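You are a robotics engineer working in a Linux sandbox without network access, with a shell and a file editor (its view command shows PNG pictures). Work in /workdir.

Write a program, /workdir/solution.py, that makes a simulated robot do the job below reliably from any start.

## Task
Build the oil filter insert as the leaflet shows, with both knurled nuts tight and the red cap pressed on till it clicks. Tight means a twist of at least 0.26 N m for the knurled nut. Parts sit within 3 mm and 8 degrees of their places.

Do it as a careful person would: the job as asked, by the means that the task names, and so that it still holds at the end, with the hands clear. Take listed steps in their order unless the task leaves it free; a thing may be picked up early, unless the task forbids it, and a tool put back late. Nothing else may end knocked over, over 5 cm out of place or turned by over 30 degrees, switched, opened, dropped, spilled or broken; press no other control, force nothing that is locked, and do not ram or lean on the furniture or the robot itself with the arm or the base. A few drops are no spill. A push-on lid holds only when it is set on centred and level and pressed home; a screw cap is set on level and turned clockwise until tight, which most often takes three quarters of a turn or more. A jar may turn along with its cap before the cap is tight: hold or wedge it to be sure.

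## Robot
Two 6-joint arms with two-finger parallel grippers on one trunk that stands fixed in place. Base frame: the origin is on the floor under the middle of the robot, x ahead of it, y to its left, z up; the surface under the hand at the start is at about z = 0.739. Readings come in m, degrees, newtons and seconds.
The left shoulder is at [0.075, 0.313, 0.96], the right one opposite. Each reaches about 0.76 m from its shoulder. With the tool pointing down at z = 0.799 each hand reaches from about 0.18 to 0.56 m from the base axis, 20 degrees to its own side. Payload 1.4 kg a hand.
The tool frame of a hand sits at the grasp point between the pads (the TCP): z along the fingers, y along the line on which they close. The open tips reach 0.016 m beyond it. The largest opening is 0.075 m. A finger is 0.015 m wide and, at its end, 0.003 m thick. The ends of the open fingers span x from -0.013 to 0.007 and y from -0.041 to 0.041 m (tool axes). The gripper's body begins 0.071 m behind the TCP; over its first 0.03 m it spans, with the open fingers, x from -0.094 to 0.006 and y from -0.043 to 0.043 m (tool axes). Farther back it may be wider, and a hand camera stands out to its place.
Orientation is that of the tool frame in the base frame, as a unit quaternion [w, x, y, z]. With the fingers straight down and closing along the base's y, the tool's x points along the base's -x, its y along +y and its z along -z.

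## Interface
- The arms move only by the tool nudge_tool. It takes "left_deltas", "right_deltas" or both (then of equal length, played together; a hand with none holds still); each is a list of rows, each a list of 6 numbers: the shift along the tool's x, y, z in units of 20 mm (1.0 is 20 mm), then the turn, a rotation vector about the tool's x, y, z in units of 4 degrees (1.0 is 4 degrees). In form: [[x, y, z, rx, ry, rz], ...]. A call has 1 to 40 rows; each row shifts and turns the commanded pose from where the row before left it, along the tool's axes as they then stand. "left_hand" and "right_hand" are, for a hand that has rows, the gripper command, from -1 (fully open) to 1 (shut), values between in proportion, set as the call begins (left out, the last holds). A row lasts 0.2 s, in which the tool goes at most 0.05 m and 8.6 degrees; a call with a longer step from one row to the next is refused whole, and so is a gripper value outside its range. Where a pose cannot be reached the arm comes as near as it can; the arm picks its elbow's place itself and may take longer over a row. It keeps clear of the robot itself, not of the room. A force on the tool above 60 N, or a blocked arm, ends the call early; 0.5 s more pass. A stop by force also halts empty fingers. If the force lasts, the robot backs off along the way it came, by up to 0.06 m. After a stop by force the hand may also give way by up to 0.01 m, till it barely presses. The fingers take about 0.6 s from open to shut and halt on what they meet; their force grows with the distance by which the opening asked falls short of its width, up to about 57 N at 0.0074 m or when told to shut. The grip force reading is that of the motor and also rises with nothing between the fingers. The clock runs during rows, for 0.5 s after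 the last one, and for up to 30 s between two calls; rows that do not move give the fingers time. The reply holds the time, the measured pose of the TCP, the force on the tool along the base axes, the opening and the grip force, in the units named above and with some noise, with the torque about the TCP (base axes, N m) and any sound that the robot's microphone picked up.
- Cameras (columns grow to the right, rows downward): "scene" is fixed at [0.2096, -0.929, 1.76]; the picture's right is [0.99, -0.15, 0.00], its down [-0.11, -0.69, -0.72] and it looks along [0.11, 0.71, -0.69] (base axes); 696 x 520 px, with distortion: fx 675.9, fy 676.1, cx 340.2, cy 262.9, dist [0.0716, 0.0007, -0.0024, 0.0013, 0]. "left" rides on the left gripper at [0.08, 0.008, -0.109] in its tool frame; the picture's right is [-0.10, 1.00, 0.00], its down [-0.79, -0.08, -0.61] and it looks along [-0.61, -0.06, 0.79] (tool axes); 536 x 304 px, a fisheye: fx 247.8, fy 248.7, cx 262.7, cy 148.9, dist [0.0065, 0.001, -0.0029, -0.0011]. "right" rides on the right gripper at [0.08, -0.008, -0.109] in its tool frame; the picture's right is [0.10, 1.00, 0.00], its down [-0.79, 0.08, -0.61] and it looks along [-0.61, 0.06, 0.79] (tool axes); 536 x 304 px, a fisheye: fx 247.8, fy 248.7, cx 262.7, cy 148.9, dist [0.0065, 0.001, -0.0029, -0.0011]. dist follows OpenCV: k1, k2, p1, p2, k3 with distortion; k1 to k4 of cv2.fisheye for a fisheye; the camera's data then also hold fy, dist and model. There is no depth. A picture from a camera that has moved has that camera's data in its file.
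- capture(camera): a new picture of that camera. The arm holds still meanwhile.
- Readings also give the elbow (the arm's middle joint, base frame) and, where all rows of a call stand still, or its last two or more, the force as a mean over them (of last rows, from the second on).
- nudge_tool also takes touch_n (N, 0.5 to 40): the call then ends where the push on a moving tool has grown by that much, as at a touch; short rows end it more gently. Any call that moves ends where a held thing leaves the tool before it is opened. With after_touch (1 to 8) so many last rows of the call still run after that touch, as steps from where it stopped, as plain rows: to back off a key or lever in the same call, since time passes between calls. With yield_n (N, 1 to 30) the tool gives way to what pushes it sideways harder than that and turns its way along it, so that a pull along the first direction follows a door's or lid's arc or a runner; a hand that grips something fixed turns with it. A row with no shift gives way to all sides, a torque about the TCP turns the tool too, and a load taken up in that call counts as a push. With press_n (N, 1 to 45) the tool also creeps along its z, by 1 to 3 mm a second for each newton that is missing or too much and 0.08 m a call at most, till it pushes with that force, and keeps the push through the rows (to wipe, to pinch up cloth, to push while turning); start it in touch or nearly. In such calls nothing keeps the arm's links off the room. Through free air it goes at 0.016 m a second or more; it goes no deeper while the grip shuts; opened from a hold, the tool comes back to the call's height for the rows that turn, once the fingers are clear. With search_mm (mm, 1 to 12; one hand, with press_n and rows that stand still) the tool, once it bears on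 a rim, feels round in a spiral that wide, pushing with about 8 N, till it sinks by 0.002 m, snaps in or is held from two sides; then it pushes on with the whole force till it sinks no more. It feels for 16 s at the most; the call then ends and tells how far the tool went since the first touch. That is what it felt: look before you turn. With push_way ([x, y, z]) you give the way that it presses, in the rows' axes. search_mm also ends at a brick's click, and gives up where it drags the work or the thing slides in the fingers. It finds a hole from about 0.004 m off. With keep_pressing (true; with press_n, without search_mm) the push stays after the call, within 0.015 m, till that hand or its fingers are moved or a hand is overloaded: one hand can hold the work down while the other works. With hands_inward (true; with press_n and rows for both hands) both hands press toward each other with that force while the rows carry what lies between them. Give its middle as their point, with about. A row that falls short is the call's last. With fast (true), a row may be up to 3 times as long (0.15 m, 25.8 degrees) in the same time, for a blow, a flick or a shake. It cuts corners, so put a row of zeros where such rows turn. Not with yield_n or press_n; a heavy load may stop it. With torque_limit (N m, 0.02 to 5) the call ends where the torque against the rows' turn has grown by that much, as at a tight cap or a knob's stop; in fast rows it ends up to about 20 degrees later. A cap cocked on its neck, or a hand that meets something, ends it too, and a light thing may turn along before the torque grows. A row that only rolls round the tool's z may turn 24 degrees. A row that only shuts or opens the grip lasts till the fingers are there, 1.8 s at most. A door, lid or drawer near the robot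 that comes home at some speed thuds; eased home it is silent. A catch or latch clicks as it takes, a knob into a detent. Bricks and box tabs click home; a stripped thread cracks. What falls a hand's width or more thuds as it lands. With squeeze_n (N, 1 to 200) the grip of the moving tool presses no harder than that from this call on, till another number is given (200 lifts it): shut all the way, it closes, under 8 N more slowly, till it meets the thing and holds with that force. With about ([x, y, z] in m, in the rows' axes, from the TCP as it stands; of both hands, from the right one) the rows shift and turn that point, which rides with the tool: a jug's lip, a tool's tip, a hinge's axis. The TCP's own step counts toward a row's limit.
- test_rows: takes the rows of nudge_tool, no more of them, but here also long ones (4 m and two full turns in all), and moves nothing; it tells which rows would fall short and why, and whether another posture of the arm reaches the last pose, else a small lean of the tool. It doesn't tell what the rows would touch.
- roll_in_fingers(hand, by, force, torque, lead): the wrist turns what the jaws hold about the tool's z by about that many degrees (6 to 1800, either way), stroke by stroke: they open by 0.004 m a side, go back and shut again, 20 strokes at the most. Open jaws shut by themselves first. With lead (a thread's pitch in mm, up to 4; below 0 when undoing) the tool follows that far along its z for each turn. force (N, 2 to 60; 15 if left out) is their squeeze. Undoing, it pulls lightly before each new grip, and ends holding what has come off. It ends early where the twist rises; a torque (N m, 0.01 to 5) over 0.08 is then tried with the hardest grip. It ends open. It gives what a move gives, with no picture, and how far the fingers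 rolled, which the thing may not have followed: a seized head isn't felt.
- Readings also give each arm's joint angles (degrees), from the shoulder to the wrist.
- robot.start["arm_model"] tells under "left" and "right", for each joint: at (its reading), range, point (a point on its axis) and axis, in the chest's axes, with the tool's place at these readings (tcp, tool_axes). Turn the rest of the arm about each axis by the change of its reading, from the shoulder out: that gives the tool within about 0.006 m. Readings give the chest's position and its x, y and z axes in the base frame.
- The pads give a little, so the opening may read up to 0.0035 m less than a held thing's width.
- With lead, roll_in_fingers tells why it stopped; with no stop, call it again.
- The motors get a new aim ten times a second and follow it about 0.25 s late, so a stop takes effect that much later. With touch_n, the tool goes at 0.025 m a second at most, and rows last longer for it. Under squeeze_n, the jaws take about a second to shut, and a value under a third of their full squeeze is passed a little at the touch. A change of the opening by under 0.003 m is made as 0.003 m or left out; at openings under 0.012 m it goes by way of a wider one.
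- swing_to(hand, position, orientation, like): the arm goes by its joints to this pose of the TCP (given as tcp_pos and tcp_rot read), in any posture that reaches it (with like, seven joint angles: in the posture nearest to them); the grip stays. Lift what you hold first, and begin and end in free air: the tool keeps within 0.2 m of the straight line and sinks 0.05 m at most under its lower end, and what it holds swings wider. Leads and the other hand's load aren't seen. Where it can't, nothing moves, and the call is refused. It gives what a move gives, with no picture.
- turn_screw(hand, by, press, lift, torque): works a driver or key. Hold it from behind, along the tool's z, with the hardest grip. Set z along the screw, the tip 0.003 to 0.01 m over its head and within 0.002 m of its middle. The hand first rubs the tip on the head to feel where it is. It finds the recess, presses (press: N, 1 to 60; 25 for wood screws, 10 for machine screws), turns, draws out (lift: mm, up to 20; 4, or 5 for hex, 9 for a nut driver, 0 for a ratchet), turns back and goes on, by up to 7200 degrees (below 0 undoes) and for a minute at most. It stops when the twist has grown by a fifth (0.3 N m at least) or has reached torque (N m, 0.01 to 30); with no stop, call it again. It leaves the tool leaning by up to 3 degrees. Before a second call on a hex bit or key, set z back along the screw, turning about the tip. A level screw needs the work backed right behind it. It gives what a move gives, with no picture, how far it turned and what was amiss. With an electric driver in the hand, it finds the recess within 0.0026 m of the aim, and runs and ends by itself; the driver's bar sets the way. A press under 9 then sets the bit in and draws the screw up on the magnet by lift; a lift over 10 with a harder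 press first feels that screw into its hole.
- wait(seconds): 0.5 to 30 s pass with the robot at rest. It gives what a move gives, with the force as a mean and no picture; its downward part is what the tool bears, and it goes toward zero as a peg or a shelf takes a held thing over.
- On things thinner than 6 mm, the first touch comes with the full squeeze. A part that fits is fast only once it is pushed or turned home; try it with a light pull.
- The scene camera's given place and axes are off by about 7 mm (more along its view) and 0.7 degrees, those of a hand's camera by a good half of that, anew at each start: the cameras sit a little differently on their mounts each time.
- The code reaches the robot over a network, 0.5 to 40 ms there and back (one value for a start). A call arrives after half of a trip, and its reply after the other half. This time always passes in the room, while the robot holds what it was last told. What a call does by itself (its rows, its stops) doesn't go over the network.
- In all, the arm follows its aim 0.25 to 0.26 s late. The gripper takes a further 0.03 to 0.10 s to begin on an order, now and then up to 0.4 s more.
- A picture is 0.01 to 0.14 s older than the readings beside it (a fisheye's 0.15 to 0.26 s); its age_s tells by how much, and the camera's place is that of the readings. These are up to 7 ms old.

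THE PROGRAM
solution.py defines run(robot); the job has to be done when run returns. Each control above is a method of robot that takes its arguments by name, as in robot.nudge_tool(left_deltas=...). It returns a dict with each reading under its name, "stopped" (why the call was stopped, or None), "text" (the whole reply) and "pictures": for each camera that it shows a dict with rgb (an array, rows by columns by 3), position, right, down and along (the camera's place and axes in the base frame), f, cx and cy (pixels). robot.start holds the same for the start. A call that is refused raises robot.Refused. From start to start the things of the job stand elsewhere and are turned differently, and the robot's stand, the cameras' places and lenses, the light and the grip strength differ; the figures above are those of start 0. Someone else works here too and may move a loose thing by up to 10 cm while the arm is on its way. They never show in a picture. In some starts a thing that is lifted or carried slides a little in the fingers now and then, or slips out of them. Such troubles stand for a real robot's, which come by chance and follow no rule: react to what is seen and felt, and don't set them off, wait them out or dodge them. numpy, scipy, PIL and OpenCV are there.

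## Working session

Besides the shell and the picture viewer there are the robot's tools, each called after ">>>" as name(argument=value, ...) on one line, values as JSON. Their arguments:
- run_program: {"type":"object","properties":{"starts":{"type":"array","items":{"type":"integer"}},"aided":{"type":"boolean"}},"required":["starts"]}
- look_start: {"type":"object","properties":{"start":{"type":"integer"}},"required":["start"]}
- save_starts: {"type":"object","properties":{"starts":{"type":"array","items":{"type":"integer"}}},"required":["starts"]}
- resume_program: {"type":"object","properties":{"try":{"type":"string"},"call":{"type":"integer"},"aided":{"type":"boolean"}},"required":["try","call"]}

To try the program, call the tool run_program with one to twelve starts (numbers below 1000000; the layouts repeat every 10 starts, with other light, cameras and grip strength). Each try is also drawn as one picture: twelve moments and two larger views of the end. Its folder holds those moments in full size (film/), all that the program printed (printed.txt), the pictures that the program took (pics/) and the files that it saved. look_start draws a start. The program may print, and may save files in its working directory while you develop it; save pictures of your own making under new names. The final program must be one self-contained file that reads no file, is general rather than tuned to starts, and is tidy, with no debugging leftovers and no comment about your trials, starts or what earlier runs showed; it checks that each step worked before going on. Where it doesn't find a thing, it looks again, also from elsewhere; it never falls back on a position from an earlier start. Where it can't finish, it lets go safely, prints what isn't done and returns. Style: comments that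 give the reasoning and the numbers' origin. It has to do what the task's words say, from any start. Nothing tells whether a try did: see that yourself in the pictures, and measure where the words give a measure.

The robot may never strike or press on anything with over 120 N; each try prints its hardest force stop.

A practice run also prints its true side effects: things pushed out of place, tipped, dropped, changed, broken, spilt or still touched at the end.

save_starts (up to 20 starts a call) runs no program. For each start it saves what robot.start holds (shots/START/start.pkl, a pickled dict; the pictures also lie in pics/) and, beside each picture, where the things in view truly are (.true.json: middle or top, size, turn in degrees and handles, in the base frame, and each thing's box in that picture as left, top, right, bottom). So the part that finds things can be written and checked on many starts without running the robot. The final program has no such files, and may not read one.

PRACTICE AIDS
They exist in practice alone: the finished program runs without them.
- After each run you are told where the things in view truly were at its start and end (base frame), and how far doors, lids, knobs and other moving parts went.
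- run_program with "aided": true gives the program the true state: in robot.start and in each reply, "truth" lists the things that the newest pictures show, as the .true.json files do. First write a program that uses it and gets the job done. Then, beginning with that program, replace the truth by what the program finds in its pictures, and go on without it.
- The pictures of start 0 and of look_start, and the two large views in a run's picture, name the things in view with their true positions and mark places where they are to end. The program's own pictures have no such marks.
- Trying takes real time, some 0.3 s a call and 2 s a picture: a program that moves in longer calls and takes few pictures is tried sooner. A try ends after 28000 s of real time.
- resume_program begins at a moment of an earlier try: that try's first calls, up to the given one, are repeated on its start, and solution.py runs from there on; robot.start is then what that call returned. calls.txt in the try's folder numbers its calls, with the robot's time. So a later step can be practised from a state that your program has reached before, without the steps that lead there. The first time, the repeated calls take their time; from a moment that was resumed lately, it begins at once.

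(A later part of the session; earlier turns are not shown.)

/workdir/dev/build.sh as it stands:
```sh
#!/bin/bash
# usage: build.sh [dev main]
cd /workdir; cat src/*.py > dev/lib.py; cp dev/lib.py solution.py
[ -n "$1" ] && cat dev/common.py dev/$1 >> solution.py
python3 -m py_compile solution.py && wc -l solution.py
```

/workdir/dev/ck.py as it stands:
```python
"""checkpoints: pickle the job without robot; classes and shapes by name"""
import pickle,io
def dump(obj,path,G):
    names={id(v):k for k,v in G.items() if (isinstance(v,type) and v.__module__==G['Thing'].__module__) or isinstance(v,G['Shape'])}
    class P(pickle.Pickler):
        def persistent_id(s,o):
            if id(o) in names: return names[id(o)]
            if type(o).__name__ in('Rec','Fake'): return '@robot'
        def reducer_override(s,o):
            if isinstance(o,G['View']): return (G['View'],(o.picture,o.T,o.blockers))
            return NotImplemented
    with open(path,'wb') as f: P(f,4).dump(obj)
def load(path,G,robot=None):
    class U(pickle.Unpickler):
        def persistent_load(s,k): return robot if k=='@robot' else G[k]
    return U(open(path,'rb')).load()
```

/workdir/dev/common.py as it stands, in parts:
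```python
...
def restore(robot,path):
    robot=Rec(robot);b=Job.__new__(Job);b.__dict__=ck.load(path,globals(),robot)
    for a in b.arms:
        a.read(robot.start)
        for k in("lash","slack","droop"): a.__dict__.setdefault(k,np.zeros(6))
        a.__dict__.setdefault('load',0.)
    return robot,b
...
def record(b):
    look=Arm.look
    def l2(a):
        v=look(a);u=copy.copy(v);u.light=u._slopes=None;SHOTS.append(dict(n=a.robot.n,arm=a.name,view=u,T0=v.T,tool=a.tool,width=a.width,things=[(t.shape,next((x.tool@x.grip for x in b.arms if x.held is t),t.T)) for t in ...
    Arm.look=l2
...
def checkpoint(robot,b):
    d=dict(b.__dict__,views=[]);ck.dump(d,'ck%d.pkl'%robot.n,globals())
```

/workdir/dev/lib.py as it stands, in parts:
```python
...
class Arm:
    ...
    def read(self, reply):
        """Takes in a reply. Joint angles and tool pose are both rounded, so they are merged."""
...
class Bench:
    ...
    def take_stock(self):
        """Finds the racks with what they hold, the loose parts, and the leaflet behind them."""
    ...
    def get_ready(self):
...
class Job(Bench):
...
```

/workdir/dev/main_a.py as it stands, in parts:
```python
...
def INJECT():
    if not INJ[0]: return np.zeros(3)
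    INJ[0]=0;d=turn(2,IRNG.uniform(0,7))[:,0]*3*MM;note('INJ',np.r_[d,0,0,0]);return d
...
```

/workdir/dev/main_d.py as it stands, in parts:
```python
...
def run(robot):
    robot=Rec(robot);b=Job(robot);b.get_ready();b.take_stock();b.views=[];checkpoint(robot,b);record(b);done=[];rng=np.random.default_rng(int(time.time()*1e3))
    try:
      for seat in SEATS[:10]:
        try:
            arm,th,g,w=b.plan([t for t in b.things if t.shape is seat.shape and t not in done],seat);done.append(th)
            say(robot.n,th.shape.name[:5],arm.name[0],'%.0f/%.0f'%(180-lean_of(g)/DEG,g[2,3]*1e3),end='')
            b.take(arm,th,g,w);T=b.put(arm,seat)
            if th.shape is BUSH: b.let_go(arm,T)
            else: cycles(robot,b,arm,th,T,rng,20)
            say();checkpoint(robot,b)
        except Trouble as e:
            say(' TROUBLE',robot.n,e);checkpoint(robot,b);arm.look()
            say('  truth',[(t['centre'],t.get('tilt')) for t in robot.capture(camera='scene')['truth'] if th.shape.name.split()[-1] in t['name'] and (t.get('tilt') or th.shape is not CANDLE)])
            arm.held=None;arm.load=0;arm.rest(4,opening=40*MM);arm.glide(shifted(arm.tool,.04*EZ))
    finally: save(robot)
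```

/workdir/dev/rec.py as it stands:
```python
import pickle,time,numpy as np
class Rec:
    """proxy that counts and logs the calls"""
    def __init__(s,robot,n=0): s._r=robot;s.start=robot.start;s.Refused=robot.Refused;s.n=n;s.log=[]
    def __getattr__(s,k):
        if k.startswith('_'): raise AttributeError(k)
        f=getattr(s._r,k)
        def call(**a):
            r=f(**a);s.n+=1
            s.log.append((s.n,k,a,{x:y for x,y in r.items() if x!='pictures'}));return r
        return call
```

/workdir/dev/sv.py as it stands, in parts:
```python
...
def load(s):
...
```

```bash
cd /workdir && python3 - <<'E'
p='/workdir/dev/common.py';t=open(p).read()
t=t.replace("u.light=u._slopes=None","u._slopes=None")
t+='''def begin(robot):
    if robot.start.get('clock',9)>1: robot,b=restore(robot,'/workdir/runs/'+open('/workdir/tmp/resume.txt').read().strip()+'.pkl');b.quick=True
    else: robot=Rec(robot);b=Job(robot);b.get_ready();b.take_stock();b.views=[];b.quick=False;checkpoint(robot,b)
    record(b);return robot,b
'''
open(p,'w').write(t)
p='/workdir/dev/main_d.py';t=open(p).read()
t=t.replace("robot=Rec(robot);b=Job(robot);b.get_ready();b.take_stock();b.views=[];checkpoint(robot,b);record(b);","robot,b=begin(robot);").replace("SEATS[:10]","SEATS[:3 if b.quick else 10]").replace("rng,20)","rng,3 if b.quick else 20)")
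open(p,'w').write(t)
E
ls runs/027_start24; echo 027_start24/ck99 > tmp/resume.txt; dev/build.sh main_d.py
```

```text
calls.txt
ck99.pkl
film
film.png
log.txt
pics
printed.txt
shots.pkl
solution.py
1646 solution.py
```

>>> resume_program(try="027_start24", call=99, aided=true)

```text
start 24: the program crashed; ended at 238 s after 14 calls; force stops 0; side effects: cf bush is still touched; picture: runs/028_start24/film.png
truly, at the start (base frame, m): filter candle middle [0.325, 0.239, 0.807], turned -107.0 degrees; filter candle middle [0.378, 0.223, 0.807], turned -107.0 degrees; filter candle middle [0.308, 0.186, 0.807], turned -107.0 degrees; filter candle middle [0.362, 0.169, 0.807], turned -107.0 degrees; filter candle middle [0.452, -0.162, 0.807], turned -92.0 degrees; filter candle middle [0.508, -0.164, 0.807], turned -92.0 degrees; filter candle middle [0.45, -0.218, 0.807], turned -92.0 degrees; filter candle middle [0.506, -0.22, 0.807], turned -92.0 degrees; distance tube middle [0.415, 0.426, 0.818], turned -75.0 degrees; distance tube middle [0.444, 0.314, 0.818], turned -75.0 degrees; bronze bush middle [0.561, 0.118, 0.75], turned -82.0 degrees; drive shaft middle [0.43, 0.37, 0.822], turned -75.0 degrees; top plate middle [0.439, -0.354, 0.747], turned -99.0 degrees; gear wheel middle [0.305, -0.095, 0.743], turned -133.0 degrees; retaining cap middle [0.326, 0.014, 0.743], turned -164.0 degrees; knurled nut middle [0.303, -0.349, 0.744], turned 39.0 degrees
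truly, at the end (base frame, m): filter candle middle [0.325, 0.239, 0.807], turned -107.0 degrees; filter candle middle [0.378, 0.223, 0.807], turned -107.0 degrees; filter candle middle [0.308, 0.186, 0.807], turned -107.0 degrees; filter candle middle [0.362, 0.169, 0.807], turned -107.0 degrees; filter candle middle [0.452, -0.162, 0.807], turned -92.0 degrees; filter candle middle [0.508, -0.164, 0.807], turned -92.0 degrees; filter candle middle [0.45, -0.218, 0.807], turned -92.0 degrees; filter candle middle [0.506, -0.22, 0.807], turned -92.0 degrees; distance tube middle [0.415, 0.426, 0.818], turned -75.0 degrees; distance tube middle [0.444, 0.314, 0.818], turned -75.0 degrees; bronze bush middle [0.475, -0.007, 0.805], turned -97.0 degrees; drive shaft middle [0.43, 0.37, 0.822], turned -75.0 degrees; top plate middle [0.439, -0.354, 0.747], turned -99.0 degrees; gear wheel middle [0.305, -0.095, 0.743], turned -133.0 degrees; retaining cap middle [0.326, 0.014, 0.743], turned -164.0 degrees; knurled nut middle [0.303, -0.349, 0.744], turned 39.0 degrees
Traceback (most recent call last):
  File "solution.py", line 1638, in run
    b.take(arm,th,g,w);T=b.put(arm,seat)
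                         ~~~~~^^^^^^^^^^
  File "solution.py", line 1471, in put
    aim = shifted(goal, ahead * MM * unit(arm.tool[:3, 2] * [1, 1, 0]) + INJECT())
                                                                         ^^^^^^
NameError: name 'INJECT' is not defined
```

```bash
cd /workdir; cat runs/028_start24/log.txt; python3 -c "
import pickle
for d in pickle.load(open('runs/028_start24/data.pkl','rb')): print(d['h'],(d['pos']*([1e3]*3+[57.3]*3)).round(1),d['R'],[(t['centre'],t['yaw']) for t in d['tr']])"
```

```text
0 bush l 20/36 seen -0.6,1.2,0.5 70 at -1.3,1.2,-2.8 grip -0.0,-0.2,-0.6 77 regrip -0.1,-0.0,0.1 78 TrueTraceback (most recent call last):
  File "<string>", line 3, in <module>
    for d in pickle.load(open('runs/028_start24/data.pkl','rb')): print(d['h'],(d['pos']*([1e3]*3+[57.3]*3)).round(1),d['R'],[(t['centre'],t['yaw']) for t in d['tr']])
                         ~~~~^^^^^^^^^^^^^^^^^^^^^^^^^^^^^^^^^^
FileNotFoundError: [Errno 2] No such file or directory: 'runs/028_start24/data.pkl'
```

```bash
cd /workdir && cat > dev/undef.py <<'E'
import dis,builtins,types,sys,ast,re
src=open('/workdir/solution.py').read();co=compile(src,'s','exec');defined=set(dir(builtins))|{i.argval for i in dis.get_instructions(co) if i.opname in('STORE_NAME','STORE_GLOBAL')}
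def walk(c):
    for i in dis.get_instructions(c):
        if i.opname=='LOAD_GLOBAL' and i.argval not in defined: print('UNDEFINED',i.argval,'in',c.co_name)
    for k in c.co_consts:
        if isinstance(k,types.CodeType): walk(k)
walk(co)
t=ast.parse(src);known={n.name for n in ast.walk(t) if isinstance(n,ast.FunctionDef)}|{n.attr for n in ast.walk(t) if isinstance(n,ast.Attribute) and isinstance(n.ctx,ast.Store)}|{n.id for n in ast.walk(t) if isinstance(n,ast.Name) and isinstance(n.ctx,ast.Store)}
for n in ast.walk(t):
    if isinstance(n,ast.Attribute) and isinstance(n.value,ast.Name) and n.value.id in('self','arm','thing','seat','shape','fit','view','space') and n.attr not in known and not n.attr.startswith('__'): print('ATTR?',n.value.id,n.attr,n.lineno)
E
echo 'python3 dev/undef.py' >> dev/build.sh
python3 - <<'E'
p='/workdir/dev/common.py';t=open(p).read()
t=t.replace("robot=Rec(robot);b=Job.__new__(Job)","robot=Rec(robot,int(path.split('ck')[-1][:-4]));b=Job.__new__(Job)")
t+="def INJECT(): return np.zeros(3)\n"
open(p,'w').write(t)
E
dev/build.sh main_d.py
```

```text
1647 solution.py
```

>>> resume_program(try="027_start24", call=99, aided=true)

```text
start 24: the program ran to its end; ended at 405 s after 102 calls; force stops 0; side effects: none; picture: runs/029_start24/film.png
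truly, at the start (base frame, m): filter candle middle [0.325, 0.239, 0.807], turned -107.0 degrees; filter candle middle [0.378, 0.223, 0.807], turned -107.0 degrees; filter candle middle [0.308, 0.186, 0.807], turned -107.0 degrees; filter candle middle [0.362, 0.169, 0.807], turned -107.0 degrees; filter candle middle [0.452, -0.162, 0.807], turned -92.0 degrees; filter candle middle [0.508, -0.164, 0.807], turned -92.0 degrees; filter candle middle [0.45, -0.218, 0.807], turned -92.0 degrees; filter candle middle [0.506, -0.22, 0.807], turned -92.0 degrees; distance tube middle [0.415, 0.426, 0.818], turned -75.0 degrees; distance tube middle [0.444, 0.314, 0.818], turned -75.0 degrees; bronze bush middle [0.561, 0.118, 0.75], turned -82.0 degrees; drive shaft middle [0.43, 0.37, 0.822], turned -75.0 degrees; top plate middle [0.439, -0.354, 0.747], turned -99.0 degrees; gear wheel middle [0.305, -0.095, 0.743], turned -133.0 degrees; retaining cap middle [0.326, 0.014, 0.743], turned -164.0 degrees; knurled nut middle [0.303, -0.349, 0.744], turned 39.0 degrees
truly, at the end (base frame, m): filter candle middle [0.536, 0.01, 0.823], turned -177.0 degrees; filter candle middle [0.378, 0.223, 0.807], turned -107.0 degrees; filter candle middle [0.308, 0.186, 0.807], turned -107.0 degrees; filter candle middle [0.362, 0.169, 0.807], turned -107.0 degrees; filter candle middle [0.452, -0.162, 0.807], turned -92.0 degrees; filter candle middle [0.508, -0.164, 0.807], turned -92.0 degrees; filter candle middle [0.45, -0.218, 0.807], turned -92.0 degrees; filter candle middle [0.506, -0.22, 0.807], turned -92.0 degrees; distance tube middle [0.415, 0.426, 0.818], turned -75.0 degrees; distance tube middle [0.444, 0.314, 0.818], turned -75.0 degrees; bronze bush middle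 [0.476, -0.004, 0.773], turned -80.0 degrees; drive shaft middle [0.476, -0.005, 0.842], turned -103.0 degrees; top plate middle [0.439, -0.354, 0.747], turned -99.0 degrees; gear wheel middle [0.305, -0.095, 0.743], turned -133.0 degrees; retaining cap middle [0.326, 0.014, 0.743], turned -164.0 degrees; knurled nut middle [0.303, -0.349, 0.744], turned 39.0 degrees
```

```bash
cd /workdir; cat runs/029_start24/log.txt; python3 -c "
import pickle
for d in pickle.load(open('runs/029_start24/data.pkl','rb')): print(d['h'],(d['pos']*([1e3]*3+[57.3]*3)).round(1),d['R'],[(t['centre'],t['yaw']) for t in d['tr']])"; head -2 runs/029_start24/calls.txt; tail -1 runs/029_start24/calls.txt
```

```text
99 bush l 20/36 seen -0.6,0.9,0.5 67 at -0.3,0.0,-0.4 grip -1.0,-0.2,0.3 71 regrip 0.1,0.2,-0.2 75 True hover 0.3,-0.2,19.2 home 0.0,-0.8,0.1 pressed -1.1,-0.2,-0.4 sprang -0.7,0.4,0.5
125 shaft l 25/93 seen 0.8,0.6,-0.6 76 at 1.8,0.1,0.4 grip 0.2,-0.3,-0.5 79 regrip -0.0,-0.0,0.0 70 True hover -0.0,0.4,30.3 home -1.8,-1.4,-1.1
164 candl l 30/56 seen 0.4,0.1,1.4 85 at -0.1,0.5,0.5 grip 0.0,-0.1,0.0 75 regrip 0.4,0.1,-0.3 81 True hover 0.1,0.8,18.3 home -0.8,0.2,0.3
0.007 [-1.8 -1.   4.9 -2.   0.1  0. ] [] [([0.477, -0.004, 0.842], -102.0)]
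0.011 [-0.9 -1.1 10.5  2.   0.6  0.1] [] [([0.477, -0.005, 0.842], -103.0)]
-0.001 [-2.2  1.5 -1.5  0.1 -0.7 -0. ] [] [([0.476, -0.004, 0.842], -103.0)]
0.007 [ 0.2  1.1  6.8 -0.   1.7  0. ] [] [([0.535, 0.01, 0.823], -174.0)]
0.003 [-0.9  0.6  1.3  0.1  0.2  0.1] [] [([0.535, 0.01, 0.823], -174.0)]
0.007 [-1.4  1.4  6.   0.   0.2  0.2] [] [([0.535, 0.01, 0.823], -176.0)]
1 1.6 s nudge_tool
2 3.1 s nudge_tool
201 404.9 s nudge_tool
```

>>> run_program(starts=[20,21,22,23,24,25,26,27,29], aided=true)

```text
start 20: the program ran to its end; ended at 1431 s after 786 calls; force stops 0; side effects: cf candle on the floor; cf shaft on the floor; picture: runs/030_start20/film.png
truly, at the start (base frame, m): filter candle middle [0.41, 0.287, 0.811], turned -86.0 degrees; filter candle middle [0.465, 0.291, 0.811], turned -86.0 degrees; filter candle middle [0.414, 0.231, 0.811], turned -86.0 degrees; filter candle middle [0.47, 0.235, 0.811], turned -86.0 degrees; filter candle middle [0.38, -0.123, 0.811], turned -89.0 degrees; filter candle middle [0.436, -0.122, 0.811], turned -89.0 degrees; filter candle middle [0.381, -0.179, 0.811], turned -89.0 degrees; filter candle middle [0.437, -0.178, 0.811], turned -89.0 degrees; distance tube middle [0.312, 0.464, 0.821], turned -84.0 degrees; distance tube middle [0.324, 0.348, 0.821], turned -84.0 degrees; bronze bush middle [0.312, 0.239, 0.754], turned -147.0 degrees; drive shaft middle [0.318, 0.406, 0.826], turned -84.0 degrees; top plate middle [0.48, -0.3, 0.75], turned -93.0 degrees; gear wheel middle [0.312, 0.013, 0.746], turned 176.0 degrees; retaining cap middle [0.409, 0.397, 0.747], turned -70.0 degrees; knurled nut middle [0.315, -0.076, 0.747], turned -8.0 degrees
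truly, at the end (base frame, m): filter candle middle [0.473, -0.122, 0.75], turned -169.0 degrees; filter candle middle [0.521, -0.05, 0.75], turned 92.0 degrees; filter candle middle [0.586, -0.131, 0.75], turned 103.0 degrees; filter candle middle [0.419, 0.028, 0.827], turned -156.0 degrees; filter candle middle [0.364, 0.419, 0.01], turned 94.0 degrees; filter candle middle [0.562, -0.092, 0.75], turned 131.0 degrees; filter candle middle [0.372, 0.17, 0.75], turned -61.0 degrees; filter candle middle [0.329, -0.045, 0.759], turned 59.0 degrees; distance tube middle [0.31, 0.463, 0.821], turned -84.0 degrees; distance tube middle [0.323, 0.347, 0.821], turned -84.0 degrees; bronze bush middle [0.473, 0.047, 0.787], turned -137.0 degrees; top plate middle [0.48, -0.3, 0.75], turned -93.0 degrees; gear wheel middle [0.311, 0.012, 0.746], turned 177.0 degrees; retaining cap middle [0.409, 0.397, 0.747], turned -70.0 degrees; knurled nut middle [0.308, -0.075, 0.747], turned -9.0 degrees; knurled nut middle [0.631, -0.145, 0.747], turned 146.0 degrees

start 21: the program ran to its end; ended at 1527 s after 847 calls; force stops 0; side effects: none; picture: runs/030_start21/film.png
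truly, at the start (base frame, m): filter candle middle [0.487, 0.209, 0.806], turned -94.0 degrees; filter candle middle [0.543, 0.205, 0.806], turned -94.0 degrees; filter candle middle [0.484, 0.153, 0.806], turned -94.0 degrees; filter candle middle [0.54, 0.149, 0.806], turned -94.0 degrees; filter candle middle [0.498, -0.122, 0.806], turned -103.0 degrees; filter candle middle [0.552, -0.135, 0.806], turned -103.0 degrees; filter candle middle [0.485, -0.177, 0.806], turned -103.0 degrees; filter candle middle [0.54, -0.19, 0.806], turned -103.0 degrees; distance tube middle [0.491, 0.444, 0.816], turned -116.0 degrees; distance tube middle [0.439, 0.34, 0.816], turned -116.0 degrees; bronze bush middle [0.631, 0.158, 0.749], turned -132.0 degrees; drive shaft middle [0.465, 0.392, 0.82], turned -116.0 degrees; top plate middle [0.524, -0.329, 0.745], turned -96.0 degrees; gear wheel middle [0.376, -0.211, 0.741], turned -92.0 degrees; retaining cap middle [0.686, 0.289, 0.742], turned 158.0 degrees; knurled nut middle [0.408, 0.106, 0.742], turned -160.0 degrees
truly, at the end (base frame, m): filter candle middle [0.555, 0.051, 0.822], turned 155.0 degrees; filter candle middle [0.674, -0.174, 0.752], turned 172.0 degrees; filter candle middle [0.602, -0.03, 0.785], turned 92.0 degrees; filter candle middle [0.613, 0.068, 0.822], turned -51.0 degrees; filter candle middle [0.689, 0.008, 0.745], turned -5.0 degrees; filter candle middle [0.618, -0.245, 0.745], turned -19.0 degrees; filter candle middle [0.618, -0.107, 0.751], turned -41.0 degrees; filter candle middle [0.668, -0.121, 0.747], turned -24.0 degrees; distance tube middle [0.491, 0.444, 0.816], turned -116.0 degrees; distance tube middle [0.439, 0.34, 0.816], turned -116.0 degrees; bronze bush middle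 [0.692, 0.179, 0.749], turned -136.0 degrees; drive shaft middle [0.635, -0.143, 0.748], turned 157.0 degrees; top plate middle [0.524, -0.329, 0.745], turned -96.0 degrees; gear wheel middle [0.376, -0.211, 0.741], turned -92.0 degrees; retaining cap middle [0.686, 0.289, 0.742], turned 158.0 degrees; knurled nut middle [0.408, 0.106, 0.742], turned -160.0 degrees

start 22: the program ran to its end; ended at 1232 s after 667 calls; force stops 1, the hardest at 60 N; side effects: cf shaft on the floor; picture: runs/030_start22/film.png
truly, at the start (base frame, m): filter candle middle [0.449, 0.291, 0.804], turned -92.0 degrees; filter candle middle [0.505, 0.288, 0.804], turned -92.0 degrees; filter candle middle [0.447, 0.235, 0.804], turned -92.0 degrees; filter candle middle [0.503, 0.232, 0.804], turned -92.0 degrees; filter candle middle [0.492, -0.105, 0.804], turned -83.0 degrees; filter candle middle [0.548, -0.098, 0.804], turned -83.0 degrees; filter candle middle [0.5, -0.161, 0.804], turned -83.0 degrees; filter candle middle [0.555, -0.154, 0.804], turned -83.0 degrees; distance tube middle [0.525, 0.481, 0.815], turned -101.0 degrees; distance tube middle [0.504, 0.367, 0.815], turned -101.0 degrees; bronze bush middle [0.426, 0.449, 0.747], turned -129.0 degrees; drive shaft middle [0.514, 0.424, 0.819], turned -101.0 degrees; top plate middle [0.529, -0.278, 0.744], turned -88.0 degrees; gear wheel middle [0.393, -0.076, 0.74], turned 79.0 degrees; retaining cap middle [0.583, 0.219, 0.74], turned 79.0 degrees; knurled nut middle [0.527, -0.04, 0.741], turned 82.0 degrees
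truly, at the end (base frame, m): filter candle middle [0.61, 0.245, 0.744], turned 55.0 degrees; filter candle middle [0.475, -0.062, 0.746], turned -56.0 degrees; filter candle middle [0.425, 0.486, 0.744], turned -165.0 degrees; filter candle middle [0.681, 0.03, 0.744], turned 21.0 degrees; filter candle middle [0.678, -0.038, 0.744], turned 17.0 degrees; filter candle middle [0.735, 0.175, 0.744], turned -151.0 degrees; filter candle middle [0.755, 0.102, 0.744], turned -134.0 degrees; filter candle middle [0.601, -0.231, 0.748], turned 147.0 degrees; distance tube middle [0.525, 0.481, 0.815], turned -101.0 degrees; distance tube middle [0.504, 0.367, 0.815], turned -101.0 degrees; bronze bush middle [0.577, 0.056, 0.787], turned 80.0 degrees; top plate middle [0.527, -0.279, 0.744], turned -88.0 degrees; gear wheel middle [0.392, -0.076, 0.74], turned 78.0 degrees; knurled nut middle [0.531, -0.041, 0.741], turned 82.0 degrees; knurled nut middle [0.364, 0.063, 0.741], turned -70.0 degrees; candle holder middle [0.523, -0.13, 0.745], turned -83.0 degrees

start 23: the program ran to its end; ended at 1693 s after 947 calls; force stops 0; side effects: cf candle on the floor; cf candle on the floor; cf shaft on the floor; picture: runs/030_start23/film.png
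truly, at the start (base frame, m): filter candle middle [0.373, 0.377, 0.802], turned -79.0 degrees; filter candle middle [0.428, 0.388, 0.802], turned -79.0 degrees; filter candle middle [0.384, 0.322, 0.802], turned -79.0 degrees; filter candle middle [0.439, 0.333, 0.802], turned -79.0 degrees; filter candle middle [0.471, -0.008, 0.802], turned -88.0 degrees; filter candle middle [0.527, -0.006, 0.802], turned -88.0 degrees; filter candle middle [0.474, -0.064, 0.802], turned -88.0 degrees; filter candle middle [0.53, -0.062, 0.802], turned -88.0 degrees; distance tube middle [0.377, 0.578, 0.813], turned -94.0 degrees; distance tube middle [0.368, 0.463, 0.813], turned -94.0 degrees; bronze bush middle [0.527, 0.344, 0.745], turned 39.0 degrees; drive shaft middle [0.372, 0.52, 0.817], turned -94.0 degrees; top plate middle [0.593, -0.191, 0.742], turned 13.0 degrees; gear wheel middle [0.355, -0.099, 0.738], turned -98.0 degrees; retaining cap middle [0.247, 0.508, 0.738], turned -43.0 degrees; knurled nut middle [0.426, -0.25, 0.739], turned -118.0 degrees
truly, at the end (base frame, m): filter candle middle [0.596, 0.446, 0.741], turned 179.0 degrees; filter candle middle [0.621, 0.052, 0.742], turned 178.0 degrees; filter candle middle [0.384, -0.055, 0.742], turned 89.0 degrees; filter candle middle [0.432, 0.187, 0.818], turned -147.0 degrees; filter candle middle [0.438, 0.091, 0.818], turned 5.0 degrees; filter candle middle [0.412, 0.156, 0.818], turned -27.0 degrees; distance tube middle [0.367, 0.462, 0.813], turned -94.0 degrees; bronze bush middle [0.454, 0.155, 0.771], turned -157.0 degrees; top plate middle [0.593, -0.191, 0.742], turned 13.0 degrees; gear wheel middle [0.352, -0.103, 0.738], turned -97.0 degrees; retaining cap middle [0.247, 0.508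, 0.738], turned -43.0 degrees; knurled nut middle [0.426, -0.25, 0.739], turned -118.0 degrees; knurled nut middle [0.317, 0.148, 0.739], turned 29.0 degrees; candle holder middle [0.5, -0.035, 0.743], turned -88.0 degrees; candle holder middle [0.4, 0.356, 0.743], turned -82.0 degrees; red hydraulic hose middle [0.393, -0.364, 0.736]

start 24: the program ran to its end; ended at 1764 s after 953 calls; force stops 0; side effects: none; picture: runs/030_start24/film.png
truly, at the start (base frame, m): filter candle middle [0.325, 0.239, 0.807], turned -107.0 degrees; filter candle middle [0.378, 0.223, 0.807], turned -107.0 degrees; filter candle middle [0.308, 0.186, 0.807], turned -107.0 degrees; filter candle middle [0.362, 0.169, 0.807], turned -107.0 degrees; filter candle middle [0.452, -0.162, 0.807], turned -92.0 degrees; filter candle middle [0.508, -0.164, 0.807], turned -92.0 degrees; filter candle middle [0.45, -0.218, 0.807], turned -92.0 degrees; filter candle middle [0.506, -0.22, 0.807], turned -92.0 degrees; distance tube middle [0.415, 0.426, 0.818], turned -75.0 degrees; distance tube middle [0.444, 0.314, 0.818], turned -75.0 degrees; bronze bush middle [0.561, 0.118, 0.75], turned -82.0 degrees; drive shaft middle [0.43, 0.37, 0.822], turned -75.0 degrees; top plate middle [0.439, -0.354, 0.747], turned -99.0 degrees; gear wheel middle [0.305, -0.095, 0.743], turned -133.0 degrees; retaining cap middle [0.326, 0.014, 0.743], turned -164.0 degrees; knurled nut middle [0.303, -0.349, 0.744], turned 39.0 degrees
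truly, at the end (base frame, m): filter candle middle [0.536, 0.01, 0.823], turned -133.0 degrees; filter candle middle [0.609, 0.168, 0.747], turned 131.0 degrees; filter candle middle [0.445, 0.046, 0.823], turned 165.0 degrees; filter candle middle [0.446, -0.118, 0.768], turned 36.0 degrees; filter candle middle [0.422, -0.037, 0.829], turned -101.0 degrees; filter candle middle [0.387, -0.134, 0.747], turned 127.0 degrees; filter candle middle [0.326, -0.038, 0.747], turned 18.0 degrees; filter candle middle [0.532, -0.027, 0.823], turned -69.0 degrees; distance tube middle [0.415, 0.426, 0.818], turned -75.0 degrees; distance tube middle [0.444, 0.314, 0.818], turned -75.0 degrees; bronze bush middle [0.598, 0.195, 0.75], turned -85.0 degrees; drive shaft middle [0.482, -0.007, 0.838], turned -98.0 degrees; top plate middle [0.439, -0.354, 0.747], turned -99.0 degrees; gear wheel middle [0.304, -0.095, 0.743], turned -133.0 degrees; retaining cap middle [0.244, -0.02, 0.743], turned -153.0 degrees; knurled nut middle [0.303, -0.349, 0.744], turned 39.0 degrees

start 25: the program ran to its end; ended at 1388 s after 720 calls; force stops 1, the hardest at 109 N; side effects: cf candle on the floor; picture: runs/030_start25/film.png
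truly, at the start (base frame, m): filter candle middle [0.449, 0.222, 0.809], turned -86.0 degrees; filter candle middle [0.504, 0.227, 0.809], turned -86.0 degrees; filter candle middle [0.453, 0.167, 0.809], turned -86.0 degrees; filter candle middle [0.509, 0.171, 0.809], turned -86.0 degrees; filter candle middle [0.376, -0.137, 0.809], turned -101.0 degrees; filter candle middle [0.431, -0.148, 0.809], turned -101.0 degrees; filter candle middle [0.365, -0.192, 0.809], turned -101.0 degrees; filter candle middle [0.42, -0.203, 0.809], turned -101.0 degrees; distance tube middle [0.472, 0.423, 0.819], turned -123.0 degrees; distance tube middle [0.408, 0.326, 0.819], turned -123.0 degrees; bronze bush middle [0.608, 0.251, 0.752], turned -173.0 degrees; drive shaft middle [0.44, 0.374, 0.823], turned -123.0 degrees; top plate middle [0.529, -0.34, 0.748], turned 98.0 degrees; gear wheel middle [0.367, 0.057, 0.744], turned 125.0 degrees; retaining cap middle [0.385, 0.173, 0.745], turned -123.0 degrees; knurled nut middle [0.578, 0.191, 0.745], turned 106.0 degrees
truly, at the end (base frame, m): filter candle middle [0.611, 0.021, 0.831], turned 114.0 degrees; filter candle middle [0.661, 0.008, 0.748], turned 3.0 degrees; filter candle middle [0.558, -0.169, 0.748], turned -169.0 degrees; filter candle middle [0.532, 0.055, 0.822], turned -14.0 degrees; filter candle middle [0.51, -0.037, 0.83], turned -65.0 degrees; filter candle middle [0.475, 0.014, 0.831], turned -103.0 degrees; filter candle middle [0.596, -0.01, 0.84], turned -79.0 degrees; distance tube middle [0.472, 0.423, 0.819], turned -123.0 degrees; distance tube middle [0.408, 0.326, 0.819], turned -123.0 degrees; bronze bush middle [0.543, 0.018, 0.785], turned 81.0 degrees; drive shaft middle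 [0.65, -0.099, 0.747], turned 16.0 degrees; top plate middle [0.529, -0.34, 0.748], turned 98.0 degrees; gear wheel middle [0.367, 0.057, 0.744], turned 125.0 degrees; knurled nut middle [0.578, 0.191, 0.745], turned 106.0 degrees; knurled nut middle [0.514, -0.193, 0.745], turned 22.0 degrees; candle holder middle [0.398, -0.17, 0.749], turned -101.0 degrees

start 26: the program ran to its end; ended at 1511 s after 800 calls; force stops 3, the hardest at 90 N; side effects: none; picture: runs/030_start26/film.png
truly, at the start (base frame, m): filter candle middle [0.467, 0.229, 0.809], turned -103.0 degrees; filter candle middle [0.521, 0.216, 0.809], turned -103.0 degrees; filter candle middle [0.454, 0.174, 0.809], turned -103.0 degrees; filter candle middle [0.509, 0.162, 0.809], turned -103.0 degrees; filter candle middle [0.424, -0.158, 0.809], turned -87.0 degrees; filter candle middle [0.48, -0.155, 0.809], turned -87.0 degrees; filter candle middle [0.427, -0.214, 0.809], turned -87.0 degrees; filter candle middle [0.482, -0.211, 0.809], turned -87.0 degrees; distance tube middle [0.567, 0.418, 0.82], turned -94.0 degrees; distance tube middle [0.559, 0.302, 0.82], turned -94.0 degrees; bronze bush middle [0.383, 0.063, 0.752], turned -48.0 degrees; drive shaft middle [0.563, 0.36, 0.824], turned -94.0 degrees; top plate middle [0.616, -0.35, 0.748], turned 3.0 degrees; gear wheel middle [0.385, -0.041, 0.744], turned -11.0 degrees; retaining cap middle [0.467, 0.347, 0.745], turned -15.0 degrees; knurled nut middle [0.456, 0.099, 0.745], turned 171.0 degrees
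truly, at the end (base frame, m): filter candle middle [0.529, -0.119, 0.749], turned 81.0 degrees; filter candle middle [0.675, -0.016, 0.749], turned 171.0 degrees; filter candle middle [0.461, 0.05, 0.754], turned 103.0 degrees; filter candle middle [0.513, -0.029, 0.825], turned -111.0 degrees; filter candle middle [0.607, 0.034, 0.825], turned -126.0 degrees; filter candle middle [0.726, 0.549, 0.748], turned -81.0 degrees; filter candle middle [0.56, 0.155, 0.748], turned 138.0 degrees; filter candle middle [0.703, -0.115, 0.748], turned -8.0 degrees; distance tube middle [0.566, 0.417, 0.82], turned -94.0 degrees; distance tube middle [0.558, 0.302, 0.82], turned -94.0 degrees; bronze bush middle [0.563, -0.031, 0.793], turned 114.0 degrees; drive shaft middle [0.632, -0.2, 0.748], turned -92.0 degrees; top plate middle [0.616, -0.35, 0.748], turned 3.0 degrees; gear wheel middle [0.385, -0.041, 0.744], turned -11.0 degrees; retaining cap middle [0.467, 0.347, 0.745], turned -15.0 degrees; knurled nut middle [0.456, 0.099, 0.745], turned 171.0 degrees

start 27: the program ran to its end; ended at 1535 s after 843 calls; force stops 2, the hardest at 121 N; side effects: cf candle on the floor; picture: runs/030_start27/film.png
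truly, at the start (base frame, m): filter candle middle [0.372, 0.3, 0.815], turned -92.0 degrees; filter candle middle [0.428, 0.298, 0.815], turned -92.0 degrees; filter candle middle [0.37, 0.244, 0.815], turned -92.0 degrees; filter candle middle [0.426, 0.242, 0.815], turned -92.0 degrees; filter candle middle [0.489, -0.063, 0.815], turned -73.0 degrees; filter candle middle [0.543, -0.047, 0.815], turned -73.0 degrees; filter candle middle [0.506, -0.117, 0.815], turned -73.0 degrees; filter candle middle [0.56, -0.1, 0.815], turned -73.0 degrees; distance tube middle [0.535, 0.511, 0.825], turned -84.0 degrees; distance tube middle [0.547, 0.396, 0.825], turned -84.0 degrees; bronze bush middle [0.33, 0.011, 0.758], turned 0.0 degrees; drive shaft middle [0.541, 0.454, 0.83], turned -84.0 degrees; top plate middle [0.496, -0.264, 0.754], turned 108.0 degrees; gear wheel middle [0.347, -0.24, 0.75], turned 151.0 degrees; retaining cap middle [0.577, 0.26, 0.751], turned 59.0 degrees; knurled nut middle [0.427, -0.043, 0.751], turned 101.0 degrees
truly, at the end (base frame, m): filter candle middle [0.567, -0.223, 0.754], turned 180.0 degrees; filter candle middle [0.46, 0.454, 0.014], turned 89.0 degrees; filter candle middle [0.553, 0.146, 0.831], turned -37.0 degrees; filter candle middle [0.494, 0.041, 0.831], turned 79.0 degrees; filter candle middle [0.595, -0.305, 0.754], turned 8.0 degrees; filter candle middle [0.317, 0.001, 0.754], turned 65.0 degrees; filter candle middle [0.442, -0.055, 0.757], turned -4.0 degrees; filter candle middle [0.459, 0.204, 0.754], turned -58.0 degrees; distance tube middle [0.535, 0.511, 0.825], turned -84.0 degrees; distance tube middle [0.547, 0.396, 0.825], turned -84.0 degrees; bronze bush middle [0.515, 0.092, 0.797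], turned 101.0 degrees; drive shaft middle [0.591, 0.113, 0.792], turned 104.0 degrees; top plate middle [0.482, -0.27, 0.754], turned 109.0 degrees; gear wheel middle [0.347, -0.24, 0.75], turned 151.0 degrees; retaining cap middle [0.577, 0.26, 0.751], turned 59.0 degrees; knurled nut middle [0.355, -0.042, 0.751], turned -178.0 degrees

start 29: the program ran to its end; ended at 1304 s after 714 calls; force stops 4, the hardest at 157 N; side effects: cf candle on the floor; picture: runs/030_start29/film.png
truly, at the start (base frame, m): filter candle middle [0.502, 0.186, 0.812], turned -86.0 degrees; filter candle middle [0.558, 0.19, 0.812], turned -86.0 degrees; filter candle middle [0.506, 0.13, 0.812], turned -86.0 degrees; filter candle middle [0.562, 0.134, 0.812], turned -86.0 degrees; filter candle middle [0.382, -0.18, 0.812], turned -78.0 degrees; filter candle middle [0.437, -0.168, 0.812], turned -78.0 degrees; filter candle middle [0.394, -0.235, 0.812], turned -78.0 degrees; filter candle middle [0.448, -0.223, 0.812], turned -78.0 degrees; distance tube middle [0.493, 0.395, 0.823], turned -54.0 degrees; distance tube middle [0.561, 0.302, 0.823], turned -54.0 degrees; bronze bush middle [0.394, 0.274, 0.755], turned -54.0 degrees; drive shaft middle [0.527, 0.348, 0.827], turned -54.0 degrees; top plate middle [0.648, -0.341, 0.751], turned -169.0 degrees; gear wheel middle [0.503, -0.373, 0.747], turned -107.0 degrees; retaining cap middle [0.446, -0.061, 0.748], turned -177.0 degrees; knurled nut middle [0.482, 0.067, 0.748], turned -161.0 degrees
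truly, at the end (base frame, m): filter candle middle [0.616, -0.018, 0.828], turned -134.0 degrees; filter candle middle [0.415, -0.135, 0.751], turned -77.0 degrees; filter candle middle [0.615, 0.093, 0.751], turned -94.0 degrees; filter candle middle [0.585, -0.095, 0.791], turned 60.0 degrees; filter candle middle [0.631, -0.047, 0.834], turned 32.0 degrees; filter candle middle [0.54, 0.026, 0.83], turned 178.0 degrees; filter candle middle [0.689, 0.099, 0.751], turned -179.0 degrees; bronze bush middle [0.558, -0.049, 0.793], turned -17.0 degrees; drive shaft middle [0.446, 0.421, 0.75], turned 16.0 degrees; top plate middle [0.648, -0.341, 0.751], turned -169.0 degrees; gear wheel middle [0.503, -0.373, 0.747], turned -107.0 degrees; retaining cap middle [0.445, -0.061, 0.748], turned -177.0 degrees; knurled nut middle [0.482, 0.067, 0.748], turned -161.0 degrees; knurled nut middle [0.414, 0.195, 0.748], turned 156.0 degrees; candle holder middle [0.412, -0.205, 0.752], turned -77.0 degrees; candle holder middle [0.531, 0.161, 0.752], turned -85.0 degrees
```

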